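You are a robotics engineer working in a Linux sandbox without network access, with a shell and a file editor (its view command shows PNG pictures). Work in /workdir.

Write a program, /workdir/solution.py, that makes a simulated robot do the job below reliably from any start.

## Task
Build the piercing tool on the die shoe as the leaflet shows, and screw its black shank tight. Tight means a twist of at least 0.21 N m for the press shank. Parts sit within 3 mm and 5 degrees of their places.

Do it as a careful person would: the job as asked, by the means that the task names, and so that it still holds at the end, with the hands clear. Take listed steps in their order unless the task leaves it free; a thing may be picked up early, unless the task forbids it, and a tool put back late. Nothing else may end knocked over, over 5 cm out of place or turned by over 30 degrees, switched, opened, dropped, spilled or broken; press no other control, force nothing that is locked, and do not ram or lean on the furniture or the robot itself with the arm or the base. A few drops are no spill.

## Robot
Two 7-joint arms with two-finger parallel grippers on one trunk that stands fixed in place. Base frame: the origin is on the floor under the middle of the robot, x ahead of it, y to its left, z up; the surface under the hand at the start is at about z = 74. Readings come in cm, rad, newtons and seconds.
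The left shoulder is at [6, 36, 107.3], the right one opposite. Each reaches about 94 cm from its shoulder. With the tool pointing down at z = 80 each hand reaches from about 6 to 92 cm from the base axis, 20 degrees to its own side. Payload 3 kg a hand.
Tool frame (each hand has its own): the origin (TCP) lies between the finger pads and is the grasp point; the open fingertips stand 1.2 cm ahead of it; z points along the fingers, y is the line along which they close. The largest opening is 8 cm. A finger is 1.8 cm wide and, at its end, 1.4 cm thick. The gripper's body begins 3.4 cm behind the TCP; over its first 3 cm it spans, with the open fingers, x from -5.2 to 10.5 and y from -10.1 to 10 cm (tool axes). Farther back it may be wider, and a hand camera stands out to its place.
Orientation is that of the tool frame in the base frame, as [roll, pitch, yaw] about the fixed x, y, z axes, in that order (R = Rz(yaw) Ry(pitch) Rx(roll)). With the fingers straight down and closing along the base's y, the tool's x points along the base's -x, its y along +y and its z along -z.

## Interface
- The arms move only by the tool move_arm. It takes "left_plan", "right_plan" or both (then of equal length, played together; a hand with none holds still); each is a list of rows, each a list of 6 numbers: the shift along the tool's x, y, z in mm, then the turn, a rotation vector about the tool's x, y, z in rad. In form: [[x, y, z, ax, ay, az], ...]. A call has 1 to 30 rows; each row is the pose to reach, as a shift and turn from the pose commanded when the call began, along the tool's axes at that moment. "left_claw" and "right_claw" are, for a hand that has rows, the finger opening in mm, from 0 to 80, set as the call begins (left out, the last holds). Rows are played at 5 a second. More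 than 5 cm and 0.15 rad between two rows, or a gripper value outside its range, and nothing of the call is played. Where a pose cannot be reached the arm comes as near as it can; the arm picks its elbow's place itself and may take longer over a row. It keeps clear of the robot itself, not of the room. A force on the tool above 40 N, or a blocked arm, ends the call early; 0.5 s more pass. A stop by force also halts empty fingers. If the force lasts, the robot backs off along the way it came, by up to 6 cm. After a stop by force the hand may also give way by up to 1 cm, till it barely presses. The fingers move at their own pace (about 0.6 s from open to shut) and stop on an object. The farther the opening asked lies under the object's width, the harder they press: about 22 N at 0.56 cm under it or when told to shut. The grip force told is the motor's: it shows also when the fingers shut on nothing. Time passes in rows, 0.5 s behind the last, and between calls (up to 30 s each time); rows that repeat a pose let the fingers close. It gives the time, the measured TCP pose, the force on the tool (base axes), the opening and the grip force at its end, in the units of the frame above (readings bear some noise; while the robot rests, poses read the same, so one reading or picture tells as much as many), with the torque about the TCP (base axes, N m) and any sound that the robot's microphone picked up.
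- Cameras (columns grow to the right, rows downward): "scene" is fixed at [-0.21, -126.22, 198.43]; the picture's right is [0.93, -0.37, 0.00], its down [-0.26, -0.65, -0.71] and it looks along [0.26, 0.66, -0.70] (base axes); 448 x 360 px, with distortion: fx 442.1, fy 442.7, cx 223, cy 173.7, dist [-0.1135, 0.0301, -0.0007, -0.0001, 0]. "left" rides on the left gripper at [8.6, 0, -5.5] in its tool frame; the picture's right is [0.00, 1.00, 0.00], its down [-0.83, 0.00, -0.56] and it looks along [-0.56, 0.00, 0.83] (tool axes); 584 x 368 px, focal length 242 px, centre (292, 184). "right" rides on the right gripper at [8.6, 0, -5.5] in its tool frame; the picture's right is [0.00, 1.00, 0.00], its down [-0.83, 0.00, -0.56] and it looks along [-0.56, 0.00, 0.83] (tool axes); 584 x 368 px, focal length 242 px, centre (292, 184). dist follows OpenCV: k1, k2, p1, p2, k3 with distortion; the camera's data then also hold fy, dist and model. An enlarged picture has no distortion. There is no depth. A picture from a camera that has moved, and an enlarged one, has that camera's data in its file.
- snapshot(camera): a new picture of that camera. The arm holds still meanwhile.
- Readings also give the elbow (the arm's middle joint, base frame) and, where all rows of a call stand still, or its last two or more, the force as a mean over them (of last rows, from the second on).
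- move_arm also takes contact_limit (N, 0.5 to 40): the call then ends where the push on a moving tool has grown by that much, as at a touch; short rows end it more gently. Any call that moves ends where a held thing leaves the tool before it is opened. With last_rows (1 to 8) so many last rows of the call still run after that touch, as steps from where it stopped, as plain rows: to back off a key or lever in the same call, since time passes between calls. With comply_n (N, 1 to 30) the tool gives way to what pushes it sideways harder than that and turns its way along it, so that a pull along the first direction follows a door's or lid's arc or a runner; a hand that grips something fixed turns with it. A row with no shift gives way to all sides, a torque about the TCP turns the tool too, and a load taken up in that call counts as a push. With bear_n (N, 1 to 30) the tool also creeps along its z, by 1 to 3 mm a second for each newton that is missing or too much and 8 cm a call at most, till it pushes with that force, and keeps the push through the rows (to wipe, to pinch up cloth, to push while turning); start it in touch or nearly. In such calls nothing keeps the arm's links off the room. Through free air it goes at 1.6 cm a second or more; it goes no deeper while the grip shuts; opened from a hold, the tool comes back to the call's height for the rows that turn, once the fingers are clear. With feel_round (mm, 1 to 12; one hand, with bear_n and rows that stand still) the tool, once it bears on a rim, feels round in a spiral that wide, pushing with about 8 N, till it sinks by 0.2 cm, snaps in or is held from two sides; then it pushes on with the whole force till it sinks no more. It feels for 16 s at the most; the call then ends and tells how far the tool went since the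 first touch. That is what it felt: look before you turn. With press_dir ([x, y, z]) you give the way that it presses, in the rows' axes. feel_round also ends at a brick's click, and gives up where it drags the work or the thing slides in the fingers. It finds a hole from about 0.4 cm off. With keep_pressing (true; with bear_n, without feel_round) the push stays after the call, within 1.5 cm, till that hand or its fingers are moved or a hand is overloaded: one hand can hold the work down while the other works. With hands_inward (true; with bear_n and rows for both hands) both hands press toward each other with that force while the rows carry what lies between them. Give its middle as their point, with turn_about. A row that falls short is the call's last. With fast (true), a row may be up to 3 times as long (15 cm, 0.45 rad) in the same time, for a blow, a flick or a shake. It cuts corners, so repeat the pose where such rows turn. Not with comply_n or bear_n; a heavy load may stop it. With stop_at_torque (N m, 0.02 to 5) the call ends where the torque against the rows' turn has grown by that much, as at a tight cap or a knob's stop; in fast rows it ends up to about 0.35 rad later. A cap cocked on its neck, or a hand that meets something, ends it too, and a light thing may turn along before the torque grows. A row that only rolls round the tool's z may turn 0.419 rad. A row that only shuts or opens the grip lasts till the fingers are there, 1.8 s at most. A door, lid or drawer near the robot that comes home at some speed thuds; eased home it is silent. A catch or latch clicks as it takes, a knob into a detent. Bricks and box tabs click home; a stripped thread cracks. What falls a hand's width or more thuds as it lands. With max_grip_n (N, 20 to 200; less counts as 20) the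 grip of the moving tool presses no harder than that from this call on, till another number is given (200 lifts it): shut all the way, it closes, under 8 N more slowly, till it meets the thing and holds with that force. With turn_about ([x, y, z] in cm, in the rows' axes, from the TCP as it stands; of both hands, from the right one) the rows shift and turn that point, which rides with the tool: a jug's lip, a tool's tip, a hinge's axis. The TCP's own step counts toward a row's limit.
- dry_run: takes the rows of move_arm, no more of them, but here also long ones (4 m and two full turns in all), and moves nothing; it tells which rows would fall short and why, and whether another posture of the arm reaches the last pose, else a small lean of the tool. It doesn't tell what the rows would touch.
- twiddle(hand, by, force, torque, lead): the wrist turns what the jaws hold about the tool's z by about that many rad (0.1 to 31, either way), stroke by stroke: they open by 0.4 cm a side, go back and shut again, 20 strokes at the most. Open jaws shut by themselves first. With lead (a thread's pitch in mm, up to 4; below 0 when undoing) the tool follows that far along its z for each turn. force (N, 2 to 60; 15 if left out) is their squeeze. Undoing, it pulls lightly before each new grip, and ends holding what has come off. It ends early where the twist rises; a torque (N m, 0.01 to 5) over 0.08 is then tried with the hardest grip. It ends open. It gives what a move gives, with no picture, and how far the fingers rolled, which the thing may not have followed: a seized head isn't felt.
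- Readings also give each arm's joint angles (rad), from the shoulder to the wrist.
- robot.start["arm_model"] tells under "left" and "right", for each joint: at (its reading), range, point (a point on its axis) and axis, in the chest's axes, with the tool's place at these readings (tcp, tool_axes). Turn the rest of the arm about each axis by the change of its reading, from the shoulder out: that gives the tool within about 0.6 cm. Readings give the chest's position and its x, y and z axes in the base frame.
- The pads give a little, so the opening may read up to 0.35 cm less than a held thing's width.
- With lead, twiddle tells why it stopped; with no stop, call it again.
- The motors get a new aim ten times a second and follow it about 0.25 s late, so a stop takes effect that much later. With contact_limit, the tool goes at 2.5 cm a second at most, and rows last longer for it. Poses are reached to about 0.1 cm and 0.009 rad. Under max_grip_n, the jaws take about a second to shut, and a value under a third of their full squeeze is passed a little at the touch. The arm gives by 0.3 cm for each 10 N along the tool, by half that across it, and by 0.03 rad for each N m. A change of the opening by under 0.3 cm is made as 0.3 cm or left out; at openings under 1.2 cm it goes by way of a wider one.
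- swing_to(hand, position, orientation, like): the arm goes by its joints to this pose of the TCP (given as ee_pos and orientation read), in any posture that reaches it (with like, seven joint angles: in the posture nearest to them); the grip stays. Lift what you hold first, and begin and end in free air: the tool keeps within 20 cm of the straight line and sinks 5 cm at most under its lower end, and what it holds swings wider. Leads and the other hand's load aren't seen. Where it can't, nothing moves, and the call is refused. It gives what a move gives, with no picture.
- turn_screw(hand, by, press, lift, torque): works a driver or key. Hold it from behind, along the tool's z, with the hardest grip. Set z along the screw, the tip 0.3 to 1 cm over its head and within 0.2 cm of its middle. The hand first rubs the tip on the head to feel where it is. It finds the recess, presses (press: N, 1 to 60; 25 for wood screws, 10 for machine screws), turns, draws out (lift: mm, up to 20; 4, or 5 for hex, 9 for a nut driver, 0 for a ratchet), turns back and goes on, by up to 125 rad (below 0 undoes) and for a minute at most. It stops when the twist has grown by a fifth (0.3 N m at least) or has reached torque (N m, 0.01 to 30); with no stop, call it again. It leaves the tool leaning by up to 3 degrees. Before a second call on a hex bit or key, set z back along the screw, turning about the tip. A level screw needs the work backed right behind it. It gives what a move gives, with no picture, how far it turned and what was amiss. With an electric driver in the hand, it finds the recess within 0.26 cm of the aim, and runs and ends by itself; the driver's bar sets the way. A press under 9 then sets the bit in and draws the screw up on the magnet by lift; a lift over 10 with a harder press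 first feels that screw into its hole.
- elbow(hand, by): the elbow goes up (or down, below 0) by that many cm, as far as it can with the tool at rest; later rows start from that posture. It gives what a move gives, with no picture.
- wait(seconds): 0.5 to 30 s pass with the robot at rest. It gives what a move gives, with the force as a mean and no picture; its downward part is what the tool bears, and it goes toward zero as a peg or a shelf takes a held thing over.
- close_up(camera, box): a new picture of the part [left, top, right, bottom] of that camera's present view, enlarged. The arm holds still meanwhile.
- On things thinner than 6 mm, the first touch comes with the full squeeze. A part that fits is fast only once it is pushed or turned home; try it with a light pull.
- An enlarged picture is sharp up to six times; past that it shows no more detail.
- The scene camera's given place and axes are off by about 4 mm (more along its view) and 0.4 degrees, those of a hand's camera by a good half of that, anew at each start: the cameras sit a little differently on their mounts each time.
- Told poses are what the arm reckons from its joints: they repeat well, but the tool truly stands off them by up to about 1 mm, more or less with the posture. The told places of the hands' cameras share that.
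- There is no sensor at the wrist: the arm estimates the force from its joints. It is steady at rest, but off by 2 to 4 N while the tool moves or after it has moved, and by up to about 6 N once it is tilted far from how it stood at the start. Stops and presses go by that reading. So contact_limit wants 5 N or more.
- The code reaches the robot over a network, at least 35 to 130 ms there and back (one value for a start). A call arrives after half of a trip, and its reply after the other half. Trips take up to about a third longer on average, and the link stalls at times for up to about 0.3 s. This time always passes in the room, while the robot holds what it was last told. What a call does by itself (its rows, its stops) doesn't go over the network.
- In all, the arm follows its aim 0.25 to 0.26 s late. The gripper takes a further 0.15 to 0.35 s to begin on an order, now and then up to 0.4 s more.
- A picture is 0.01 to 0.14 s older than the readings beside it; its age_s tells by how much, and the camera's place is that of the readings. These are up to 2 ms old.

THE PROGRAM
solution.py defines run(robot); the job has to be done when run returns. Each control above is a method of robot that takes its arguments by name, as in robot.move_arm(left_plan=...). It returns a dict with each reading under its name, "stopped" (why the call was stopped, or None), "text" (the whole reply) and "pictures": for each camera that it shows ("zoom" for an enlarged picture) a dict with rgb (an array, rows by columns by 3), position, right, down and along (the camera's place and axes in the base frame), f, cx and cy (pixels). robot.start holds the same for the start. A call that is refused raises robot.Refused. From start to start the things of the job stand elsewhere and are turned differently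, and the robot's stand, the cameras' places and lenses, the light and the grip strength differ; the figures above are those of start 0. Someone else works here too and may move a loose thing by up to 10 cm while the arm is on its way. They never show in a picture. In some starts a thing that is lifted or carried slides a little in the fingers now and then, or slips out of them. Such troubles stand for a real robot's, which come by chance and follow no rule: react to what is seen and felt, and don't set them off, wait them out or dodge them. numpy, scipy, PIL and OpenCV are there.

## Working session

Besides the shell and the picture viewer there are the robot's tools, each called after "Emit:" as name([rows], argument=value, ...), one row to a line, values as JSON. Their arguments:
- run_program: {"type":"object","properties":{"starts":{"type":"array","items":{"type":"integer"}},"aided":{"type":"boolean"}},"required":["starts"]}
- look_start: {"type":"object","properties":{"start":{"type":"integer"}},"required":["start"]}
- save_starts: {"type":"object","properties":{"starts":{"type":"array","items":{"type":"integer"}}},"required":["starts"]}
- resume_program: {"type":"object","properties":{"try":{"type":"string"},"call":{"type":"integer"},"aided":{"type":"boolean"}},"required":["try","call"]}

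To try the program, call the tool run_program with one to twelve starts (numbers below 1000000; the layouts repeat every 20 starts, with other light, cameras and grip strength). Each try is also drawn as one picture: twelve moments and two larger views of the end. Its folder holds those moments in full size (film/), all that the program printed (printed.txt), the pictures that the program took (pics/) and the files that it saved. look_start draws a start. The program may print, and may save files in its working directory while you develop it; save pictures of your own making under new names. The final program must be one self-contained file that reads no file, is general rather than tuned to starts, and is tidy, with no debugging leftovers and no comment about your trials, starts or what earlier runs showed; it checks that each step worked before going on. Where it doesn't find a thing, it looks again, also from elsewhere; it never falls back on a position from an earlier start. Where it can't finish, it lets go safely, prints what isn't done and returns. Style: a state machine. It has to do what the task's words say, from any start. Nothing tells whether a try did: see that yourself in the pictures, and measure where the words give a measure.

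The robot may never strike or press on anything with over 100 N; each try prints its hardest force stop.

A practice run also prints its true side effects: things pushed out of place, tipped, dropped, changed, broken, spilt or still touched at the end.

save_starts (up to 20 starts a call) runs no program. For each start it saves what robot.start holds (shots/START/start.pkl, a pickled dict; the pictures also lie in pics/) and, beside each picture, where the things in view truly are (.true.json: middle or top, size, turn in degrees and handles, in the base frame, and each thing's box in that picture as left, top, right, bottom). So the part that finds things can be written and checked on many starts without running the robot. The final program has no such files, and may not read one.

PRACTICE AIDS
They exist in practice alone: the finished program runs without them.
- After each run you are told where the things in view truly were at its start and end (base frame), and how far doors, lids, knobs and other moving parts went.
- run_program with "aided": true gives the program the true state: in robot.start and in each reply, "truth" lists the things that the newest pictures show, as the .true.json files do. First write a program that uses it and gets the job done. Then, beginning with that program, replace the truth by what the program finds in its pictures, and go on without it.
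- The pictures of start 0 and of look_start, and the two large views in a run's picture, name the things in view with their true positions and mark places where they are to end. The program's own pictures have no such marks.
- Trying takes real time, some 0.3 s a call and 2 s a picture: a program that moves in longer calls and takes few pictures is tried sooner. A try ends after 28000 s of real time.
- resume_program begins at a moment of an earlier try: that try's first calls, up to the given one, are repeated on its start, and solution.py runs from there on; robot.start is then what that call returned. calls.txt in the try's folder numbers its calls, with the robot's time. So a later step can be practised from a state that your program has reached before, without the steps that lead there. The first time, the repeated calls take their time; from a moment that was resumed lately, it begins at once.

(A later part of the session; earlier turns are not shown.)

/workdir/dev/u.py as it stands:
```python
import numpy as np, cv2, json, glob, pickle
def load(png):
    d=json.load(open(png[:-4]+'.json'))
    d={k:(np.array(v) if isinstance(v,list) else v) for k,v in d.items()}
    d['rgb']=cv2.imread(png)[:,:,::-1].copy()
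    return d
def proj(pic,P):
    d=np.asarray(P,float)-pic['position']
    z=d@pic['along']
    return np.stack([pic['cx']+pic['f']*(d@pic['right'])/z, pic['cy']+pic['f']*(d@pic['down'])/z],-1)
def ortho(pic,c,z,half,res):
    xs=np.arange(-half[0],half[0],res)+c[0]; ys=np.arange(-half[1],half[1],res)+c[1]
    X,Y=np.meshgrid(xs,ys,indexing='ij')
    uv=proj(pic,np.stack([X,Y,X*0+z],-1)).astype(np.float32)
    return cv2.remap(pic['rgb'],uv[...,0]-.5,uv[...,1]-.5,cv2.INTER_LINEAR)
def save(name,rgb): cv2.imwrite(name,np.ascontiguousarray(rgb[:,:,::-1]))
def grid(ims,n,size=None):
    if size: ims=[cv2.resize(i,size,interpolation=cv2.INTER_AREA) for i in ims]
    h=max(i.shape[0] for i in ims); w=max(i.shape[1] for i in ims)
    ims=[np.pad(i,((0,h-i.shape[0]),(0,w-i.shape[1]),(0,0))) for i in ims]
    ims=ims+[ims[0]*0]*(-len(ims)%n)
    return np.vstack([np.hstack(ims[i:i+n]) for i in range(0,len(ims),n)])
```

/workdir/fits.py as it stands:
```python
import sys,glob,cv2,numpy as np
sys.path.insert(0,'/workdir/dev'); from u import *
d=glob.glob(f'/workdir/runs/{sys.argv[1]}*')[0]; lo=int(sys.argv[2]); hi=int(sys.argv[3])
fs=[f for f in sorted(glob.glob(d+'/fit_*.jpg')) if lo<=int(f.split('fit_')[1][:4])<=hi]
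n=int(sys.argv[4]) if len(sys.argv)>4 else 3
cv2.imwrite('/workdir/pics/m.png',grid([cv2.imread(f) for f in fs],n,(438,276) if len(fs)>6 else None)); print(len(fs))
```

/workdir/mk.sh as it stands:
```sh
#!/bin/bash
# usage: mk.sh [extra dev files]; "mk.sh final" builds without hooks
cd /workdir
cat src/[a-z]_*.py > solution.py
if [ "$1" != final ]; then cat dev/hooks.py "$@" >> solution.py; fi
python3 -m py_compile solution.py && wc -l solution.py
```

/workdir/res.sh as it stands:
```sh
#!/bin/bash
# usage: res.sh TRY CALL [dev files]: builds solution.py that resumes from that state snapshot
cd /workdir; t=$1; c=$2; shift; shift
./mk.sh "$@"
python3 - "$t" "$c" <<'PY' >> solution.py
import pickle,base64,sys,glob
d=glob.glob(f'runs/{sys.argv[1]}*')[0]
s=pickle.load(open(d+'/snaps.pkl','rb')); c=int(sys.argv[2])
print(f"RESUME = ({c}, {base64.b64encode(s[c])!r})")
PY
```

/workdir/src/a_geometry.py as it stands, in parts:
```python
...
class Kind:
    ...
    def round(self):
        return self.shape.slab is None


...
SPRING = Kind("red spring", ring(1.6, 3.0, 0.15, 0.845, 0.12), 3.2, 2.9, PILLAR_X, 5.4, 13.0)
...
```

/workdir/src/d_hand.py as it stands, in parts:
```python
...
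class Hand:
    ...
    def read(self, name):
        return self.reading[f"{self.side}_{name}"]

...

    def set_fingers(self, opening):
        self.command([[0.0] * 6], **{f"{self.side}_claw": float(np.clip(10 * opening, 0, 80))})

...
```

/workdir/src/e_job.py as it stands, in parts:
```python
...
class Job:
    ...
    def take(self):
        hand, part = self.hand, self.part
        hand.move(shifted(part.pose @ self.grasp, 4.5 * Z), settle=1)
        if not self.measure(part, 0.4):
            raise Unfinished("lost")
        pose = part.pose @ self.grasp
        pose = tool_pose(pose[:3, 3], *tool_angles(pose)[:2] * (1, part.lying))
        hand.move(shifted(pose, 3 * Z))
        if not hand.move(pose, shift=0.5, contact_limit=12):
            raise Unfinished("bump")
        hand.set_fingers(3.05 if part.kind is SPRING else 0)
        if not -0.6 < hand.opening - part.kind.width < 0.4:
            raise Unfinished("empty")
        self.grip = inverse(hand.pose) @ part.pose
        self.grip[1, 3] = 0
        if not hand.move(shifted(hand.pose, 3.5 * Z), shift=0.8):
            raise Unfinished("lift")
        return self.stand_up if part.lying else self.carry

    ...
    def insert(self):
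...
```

Emit:
resume_program(try="013_start5", call=200, aided=true)

```text
start 5: the program ran to its end; ended at 314 s after 26 calls; force stops 0; side effects: none; picture: runs/015_start5/film.png
truly, at the start (base frame, cm): guide pillar middle [62.8, 30.0, 80.8], turned -92.0 degrees; die button middle [60.5, 40.5, 75.2], turned 143.0 degrees; bronze pillar collar middle [77.1, 27.3, 74.8], turned 156.0 degrees; red rubber spring middle [44.2, 38.2, 75.5], turned 172.0 degrees; piercing punch middle [36.6, 22.0, 77.1], turned -61.0 degrees; guide pillar middle [62.6, 25.2, 80.8], turned -92.0 degrees; die button middle [43.2, -2.8, 75.2], turned -5.0 degrees; bronze pillar collar middle [53.9, 17.7, 74.8], turned -162.0 degrees; red rubber spring middle [53.1, 10.7, 75.5], turned 78.0 degrees; piercing punch middle [47.7, 13.1, 77.1], turned -164.0 degrees; yellow stripper plate middle [38.6, -28.9, 74.5], turned 74.0 degrees; punch plate middle [48.2, -29.8, 76.6], turned -98.0 degrees; blue top plate middle [63.0, -29.2, 74.6], turned 131.0 degrees; press shank middle [42.2, -12.8, 75.4], turned -143.0 degrees; pillar block middle [62.5, 22.8, 75.7], turned -92.0 degrees; leaflet middle [85.1, -11.8, 87.3], turned -82.0 degrees
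truly, at the end (base frame, cm): guide pillar middle [52.0, 2.0, 80.8], turned -32.0 degrees; bronze pillar collar middle [52.0, 2.0, 77.6], turned 153.0 degrees; red rubber spring middle [43.0, 40.7, 75.6], turned -150.0 degrees; piercing punch middle [36.6, 22.0, 77.1], turned -61.0 degrees; guide pillar middle [52.0, -12.0, 80.8], turned -91.0 degrees; bronze pillar collar middle [52.0, -12.0, 77.6], turned -15.0 degrees; red rubber spring middle [52.0, 2.0, 80.9], turned 134.0 degrees; piercing punch middle [47.7, 13.1, 77.1], turned -164.0 degrees; yellow stripper plate middle [52.0, -5.0, 78.9], turned 90.0 degrees; punch plate middle [48.2, -29.8, 76.6], turned -98.0 degrees; blue top plate middle [63.0, -29.2, 74.6], turned 131.0 degrees; press shank middle [42.2, -12.8, 75.4], turned -143.0 degrees; die shoe middle [52.0, -5.0, 75.4], turned -90.0 degrees; leaflet middle [85.1, -11.8, 87.3], turned -82.0 degrees; pillar block middle [62.5, 22.8, 75.7], turned -92.0 degrees
FAILED Unfinished('grip')
```

```bash
cd /workdir && cat runs/015_start5/log.txt | grep -v -E "STATE (next|take|carry|check)" | cut -c1-300 | head -34
```

```text
    #201 275s  l  p[53.14 10.88 81.42] a[-0.99 -0.2  -0.06] F[0.1 0.7 0.5] T[-0.05  0.04 -0.05] o4.37 g0.0 el133
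  SEE measure red spring sc 0.90 n [247] at [53.16 10.74 74.03] d [-0.03 -0.06  0.01] r [ 0.  0. -0.]
    #203 276s  l  p[53.22 10.72 79.94] a[-1.    0.5   0.56] F[-0.8  1.   1.3] T[-0.05 -0.13  0.01] o4.37 g0.1 el132
    #204 278s  l {'contact_limit': 12} p[53.17 10.7  76.94] a[-1.   -0.2  -0.04] F[-0.7  2.4  1.1] T[-0.23 -0.01  0.04] o4.37 g0.1 el130
    #205 283s  l {'left_claw': 30.5} p[53.17 10.7  76.95] a[-1.   -0.2  -0.04] F[-0.7  2.4  1. ] T[-0.23 -0.01  0.03] o3.09 g0.5 el130
    #206 285s  l  p[53.09 10.75 80.44] a[-1.   -0.2  -0.04] F[-0.5  0.8 -2. ] T[ 0.    0.06 -0.1 ] o3.09 g1.0 el132
    #207 289s  l  p[52.27  2.03 92.02] a[-0.01 -0.4   0.16] F[0.  1.4 0.5] T[-0.14 -0.01  0.02] o3.09 g0.9 el135
STATE insert red spring #207 real 20 cpu 2
  SEE measure_grip red spring sc 0.85 n [185] at [52.27  2.04 89.12] d [0.03 0.01 0.03] r [0.04 0.19 0.  ]
  GRIP [0.02 0.01 2.89] was [0.05 0.   2.92] turn [-0.04  0.19  0.  ]
    #209 290s  l  p[52.15  2.03 91.02] a[-0.   -0.2  -0.66] F[-0.1  1.2 -0.5] T[-0.09  0.08  0.06] o3.09 g1.5 el135
    #210 290s  l  p[52.13  2.03 90.41] a[-0.   -0.2   0.16] F[-0.7  1.5  1.2] T[-0.2  -0.02 -0.03] o3.09 g1.2 el135
    #211 295s  l {'contact_limit': 14} p[52.08  1.98 83.85] a[-0.01 -0.4   0.16] F[-0.9  1.2  1.6] T[-0.03 -0.04  0.04] o3.09 g0.6 el132
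    #212 296s  l {'left_claw': 39.0} p[52.08  1.98 83.85] a[-0.01 -0.4   0.16] F[-0.8  1.3  1.8] T[-0.07 -0.04  0.03] o3.89 g0.1 el132
    #213 298s  l  p[52.05  2.03 92.26] a[-0.01 -0.4   0.16] F[-0.3  0.5 -0.7] T[-0.05 -0.02 -0.03] o3.89 g0.0 el136
  SEE check red spring sc 0.86 n [198] at [52.11  2.   79.4 ] d [-0.01 -0.04 -0.07] r [ 0.03 -0.31 -0.  ]
STATE approach red spring #214 real 34 cpu 2
    #216 299s  l {'left_claw': 44.0} p[52.06  2.03 92.25] a[-0.01 -0.4   0.16] F[-0.3  0.4 -0.7] T[-0.04 -0.02 -0.02] o4.39 g0.1 el136
    #217 302s  l  p[44.13 38.19 91.21] a[ 0.12  0.2  -0.56] F[-1.1  0.  -0.9] T[-0.01 -0.02  0.01] o4.39 g0.0 el140
  SEE measure red spring sc 0.89 n [258] at [44.26 38.2  74.01] d [ 0.06 -0.    0.01] r [ 0.04 -0.09 -0.  ]
    #219 303s  l  p[44.37 38.18 81.46] a[ 0.12 -0.3   0.36] F[0.  0.9 0.5] T[-0.11  0.03  0.01] o4.39 g0.1 el137
  SEE measure red spring sc 0.90 n [247] at [44.3  38.17 74.01] d [ 0.03 -0.03 -0.  ] r [ 0.05 -0.03  0.  ]
    #221 304s  l  p[44.24 38.22 79.86] a[ 0.12  0.   -0.56] F[0.4 1.3 0.9] T[-0.06  0.05  0.  ] o4.39 g0.1 el136
    #222 306s  l {'contact_limit': 12} p[44.23 38.13 76.89] a[0.12 0.   0.36] F[0.  2.4 0.9] T[-0.25  0.07  0.03] o4.39 g0.1 el134
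    #223 307s  l {'left_claw': 30.5} p[44.24 38.14 76.9 ] a[ 0.12 -0.2   0.36] F[0.1 2.4 1. ] T[-0.2   0.1   0.03] o3.1 g0.2 el135
    #224 308s  l  p[44.26 38.12 80.47] a[ 0.12 -0.2   0.36] F[-0.6  1.2 -0.4] T[-0.08 -0.03 -0.15] o3.09 g0.4 el137
    #225 314s  l  p[ 51.92 -12.03  91.84] a[-0.    0.3   0.16] F[0.6 0.9 0.9] T[-0.06  0.06 -0.04] o3.09 g0.0 el130
STATE insert red spring #225 real 49 cpu 3
  SEE measure_grip red spring sc 0.15 n [199] at [ 51.9  -12.04  88.36] d [-0.07 -0.01 -0.61] r [-0.05 22.73  0.05]
Traceback (most recent call last):
  File "solution.py", line 989, in run
    state = job.step(state) if hasattr(job, 'step') else state()
            ~~~~~~~~^^^^^^^
  File "solution.py", line 1012, in step
```

```bash
cd /workdir && python3 - <<'EOF'
s=open('src/e_job.py').read()
s=s.replace("hand.set_fingers(3.05 if part.kind is SPRING else 0)","hand.set_fingers(0, max_grip_n=20 if part.kind is SPRING else 200)")
open('src/e_job.py','w').write(s)
s=open('src/d_hand.py').read()
s=s.replace("def set_fingers(self, opening):","def set_fingers(self, opening, **options):").replace("0, 80))})","0, 80))}, **options)")
open('src/d_hand.py','w').write(s)
EOF
./res.sh 015 218 dev/aid.py
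```

```text
1023 solution.py
```

Emit:
resume_program(try="015_start5", call=218, aided=true)

```text
start 5: the program ran to its end; ended at 427 s after 96 calls; force stops 0; side effects: none; picture: runs/016_start5/film.png
truly, at the start (base frame, cm): guide pillar middle [62.8, 30.0, 80.8], turned -92.0 degrees; die button middle [60.5, 40.5, 75.2], turned 143.0 degrees; bronze pillar collar middle [77.1, 27.3, 74.8], turned 156.0 degrees; red rubber spring middle [44.2, 38.2, 75.5], turned 172.0 degrees; piercing punch middle [36.6, 22.0, 77.1], turned -61.0 degrees; guide pillar middle [62.6, 25.2, 80.8], turned -92.0 degrees; die button middle [43.2, -2.8, 75.2], turned -5.0 degrees; bronze pillar collar middle [53.9, 17.7, 74.8], turned -162.0 degrees; red rubber spring middle [53.1, 10.7, 75.5], turned 78.0 degrees; piercing punch middle [47.7, 13.1, 77.1], turned -164.0 degrees; yellow stripper plate middle [38.6, -28.9, 74.5], turned 74.0 degrees; punch plate middle [48.2, -29.8, 76.6], turned -98.0 degrees; blue top plate middle [63.0, -29.2, 74.6], turned 131.0 degrees; press shank middle [42.2, -12.8, 75.4], turned -143.0 degrees; pillar block middle [62.5, 22.8, 75.7], turned -92.0 degrees; leaflet middle [85.1, -11.8, 87.3], turned -82.0 degrees
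truly, at the end (base frame, cm): guide pillar middle [52.0, 2.0, 80.8], turned -31.0 degrees; bronze pillar collar middle [52.0, 2.0, 77.6], turned 153.0 degrees; red rubber spring middle [52.0, -12.0, 80.9], turned 165.0 degrees; guide pillar middle [52.0, -12.0, 80.8], turned -91.0 degrees; red rubber spring middle [52.0, 2.0, 80.9], turned 135.0 degrees; piercing punch middle [52.0, -2.1, 81.7], turned -165.0 degrees; yellow stripper plate middle [52.0, -5.0, 78.9], turned 90.0 degrees; punch plate middle [52.0, -4.9, 85.0], turned -90.0 degrees; blue top plate middle [52.0, -4.9, 85.5], turned -90.0 degrees; press shank middle [42.2, -12.8, 75.4], turned -143.0 degrees; die shoe middle [52.0, -5.0, 75.4], turned -90.0 degrees; pillar block middle [62.5, 22.8, 75.7], turned -92.0 degrees; leaflet middle [85.1, -11.8, 87.3], turned -82.0 degrees
FAILED Unfinished('no way to take the press shank')
```

```bash
cd /workdir && cat runs/016_start5/log.txt | grep -E "STATE (app)|SEE (meas.*grip|check)|GRIP|contact_limit': (14|22)|claw': 0|dry|stopped" | cut -c1-230 | head -44;python3 fits.py 016 225 999 5
```

```text
    #223 307s  l {'left_claw': 0.0, 'max_grip_n': 20} p[44.3  38.14 76.91] a[0.12 0.   0.06] F[-0.1  1.9  0.6] T[-0.12  0.06  0.  ] o2.82 g19.9 el135
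  SEE measure_grip red spring sc 0.82 n [185] at [ 52.14 -11.91  89.07] d [-0.05 -0.01  0.02] r [-0.35  0.32  0.  ]
  GRIP [ 0.06 -0.01  2.87] was [0.01 0.   2.9 ] turn [ 0.35  0.32 -0.  ]
    #229 320s  l {'contact_limit': 14} p[ 52.12 -11.98  83.75] a[-0.    0.    0.16] F[-0.1  1.7  1.8] T[-0.12  0.05 -0.09] o3.06 g21.8 el127
  SEE check red spring sc 0.86 n [198] at [ 52.08 -11.96  79.45] d [ 0.    0.   -0.01] r [-0.09 -0.26 -0.  ]
STATE approach punch plate #232 real 33 cpu 2
    #244 340s  r {'right_claw': 0.0, 'max_grip_n': 200} p[ 48.26 -29.75  75.95] a[1.42 0.   0.36] F[-1.4 -0.1  1.1] T[ 0.14 -0.25  0.09] o4.39 g36.5 el133
  SEE measure_grip punch plate sc 0.77 n [306] at [52.05 -5.02 89.05] d [-0.   -0.02  0.  ] r [-0.38  0.11 -0.04]
  GRIP [0.04 0.   1.91] was [0.03 0.   1.91] turn [-0.11  0.38  0.04]
    #250 350s  r {'contact_limit': 14} p[52.07 -4.91 84.33] a[ 1.57 -0.2   0.16] F[ 0.5 -2.2  0.2] T[ 0.18 -0.06  0.15] o4.39 g35.6 el133
  SEE check punch plate sc 0.64 n [227, 307] at [52.09 -4.95 82.43] d [0.1  0.03 0.01] r [0.03 0.1  0.1 ]
STATE approach piercing punch #254 real 87 cpu 3
    #263 362s  r {'right_claw': 0.0, 'max_grip_n': 200} p[47.72 13.07 80.55] a[1.07 0.2  0.16] F[-1.5  0.  -0.1] T[-0.13 -0.16  0.08] o1.68 g36.1 el126
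  SEE measure_grip piercing punch sc 0.63 n [119] at [51.96 -2.29 85.82] d [-0.   -0.02  0.  ] r [ 0.2   0.06 -0.  ]
  GRIP [-0.07 -0.01  6.57] was [-0.08  0.    6.57] turn [-0.15 -0.15  0.  ]
    #269 373s  r {'contact_limit': 14} p[51.98 -2.17 85.42] a[1.06 0.3  0.16] F[ 0.5 -0.9  0.7] T[ 0.1  -0.08  0.03] o1.68 g36.2 el133
  SEE check piercing punch sc 0.67 n [114] at [52.   -2.18 78.66] d [0.   0.01 0.1 ] r [-0.27  0.44 -0.  ]
STATE approach piercing punch #272 real 125 cpu 5
    #281 385s  r {'right_claw': 0.0, 'max_grip_n': 200} p[36.67 21.99 80.56] a[0.24 0.   0.16] F[-1.9 -0.6 -0.9] T[ 0.18 -0.24  0.12] o1.69 g36.0 el125
  SEE measure_grip piercing punch sc 0.73 n [119] at [52.   -7.97 85.92] d [ 0.03 -0.02  0.02] r [ 0.19 -0.38  0.  ]
  GRIP [-0.01 -0.03  6.56] was [-0.02  0.    6.58] turn [ 0.31 -0.28 -0.  ]
    #287 397s  r {'contact_limit': 14} p[52.01 -7.71 85.34] a[1.3  0.4  0.36] F[-1.3 -0.9 -0.1] T[ 0.04 -0.21  0.16] o1.69 g36.0 el134
  SEE check piercing punch sc 0.67 n [114] at [51.99 -7.78 78.65] d [0.   0.   0.08] r [-0.19  0.2  -0.  ]
STATE approach blue top plate #290 real 167 cpu 7
    #301 411s  r {'right_claw': 0.0, 'max_grip_n': 200} p[ 62.89 -29.23  75.42] a[-0.85 -0.4   0.04] F[-2.1  0.4 -1. ] T[-0.14 -0.32  0.11] o4.39 g36.1 el124
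  SEE measure_grip blue top plate sc 0.85 n [257] at [51.99 -4.97 89.65] d [ 0.   -0.02  0.01] r [ 0.03  0.07 -0.05]
  GRIP [-0.   -0.    1.38] was [-0.02  0.    1.39] turn [-0.07 -0.03  0.05]
    #308 423s  r {'contact_limit': 14} p[52.01 -4.9  86.31] a[ 1.57 -0.4   0.16] F[-3.6 -0.6  4.2] T[ 0.04 -0.34  0.06] o4.39 g36.2 el134
  SEE check blue top plate sc 0.86 n [144, 166] at [52.03 -4.93 84.93] d [0.03 0.06 0.07] r [-0.17  0.11 -0.29]
STATE approach press shank #312 real 207 cpu 7
    #313 dry left left hand would fall short: row 6, 7, 8, 9, 10 (row 6: the arm would meet the other arm; short by 10.0 cm and 0.349 rad; another posture of the arm re
    #314 dry right right hand would fall short: row 7 (row 7: joint 2, 5 at its end (1 is at the shoulder); short by 6.0 cm and 0.0 rad; no clear posture reaches the las
24
```

View /workdir/pics/m.png

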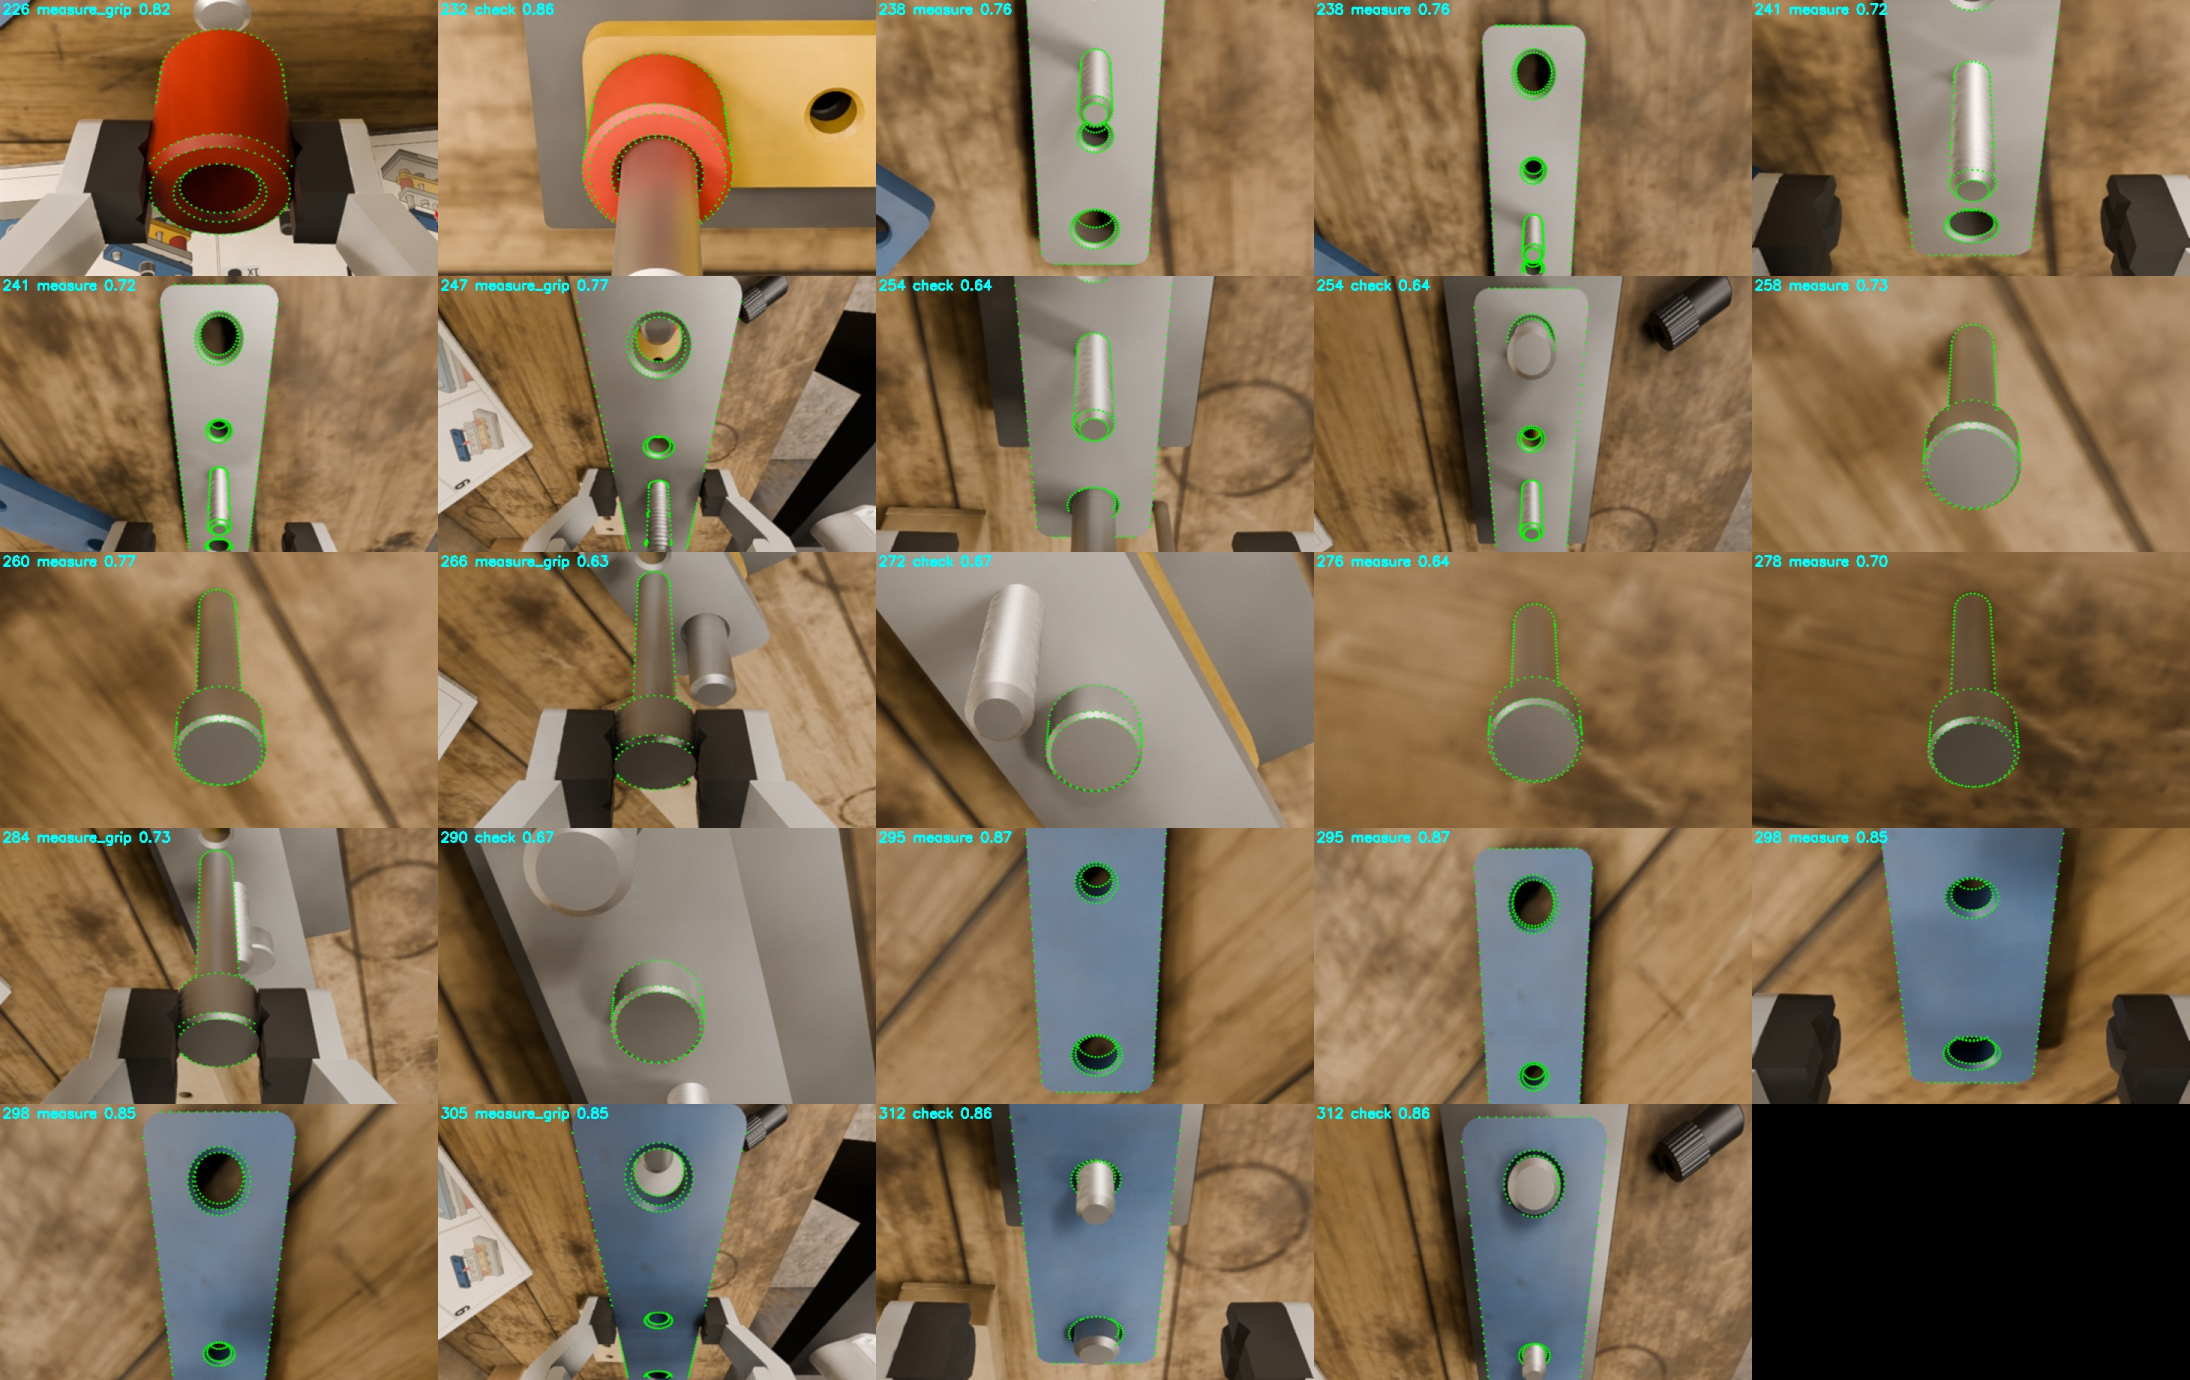

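```bash
cd /workdir
python3 - <<'EOF'
import sys; sys.path.insert(0,'/workdir/dev')
from u import *
ims=[cv2.imread(f'/workdir/shots/{s}/pics/000_scene.png') for s in range(20)]
cv2.imwrite('/workdir/pics/m.png',grid(ims,5,(358,288)))
for s in range(20):
    T={}
    for c in ['scene','left','right']:
        for t in json.load(open(f'/workdir/shots/{s}/pics/000_{c}.true.json'))['things']: T[t['name']]=t
    sh=T.get('die shoe'); l=T.get('leaflet')
    print(s, sh and sh['centre'][:2], l and (np.round(np.subtract(l['centre'][:2],sh['centre'][:2] if sh else 0),1),l['yaw']), [k for k in T if k not in ('guide pillar','die button','bronze pillar collar','red rubber spring','piercing punch','yellow stripper plate','punch plate','blue top plate','press shank','die shoe','pillar block','leaflet')])
EOF
```

```text
0 None None ['carton']
1 [47.0, 5.0] None []
2 None (array([76.9,  2.6]), -91.0) []
3 None (array([72.6,  6.1]), -91.0) []
4 [42.0, -5.0] None []
5 None (array([ 85.1, -11.8]), -82.0) []
6 [52.0, -5.0] (array([31.7, -5. ]), -91.0) []
7 [47.0, 5.0] (array([29.3,  9.5]), -84.0) []
8 [57.0, -10.0] None []
9 [62.0, -5.0] None []
10 [47.0, -5.0] None []
11 None (array([ 75.3, -22.8]), -83.0) []
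12 [42.0, -15.0] (array([32.5, -5.7]), -82.0) []
13 [57.0, -10.0] None []
14 [52.0, -5.0] None []
15 [42.0, 0.0] None []
16 [42.0, -15.0] None []
17 None (array([ 67.6, -16.9]), -89.0) []
18 None (array([ 71. , -10.9]), -91.0) []
19 [47.0, 0.0] (array([34.4,  3.6]), -98.0) []
```

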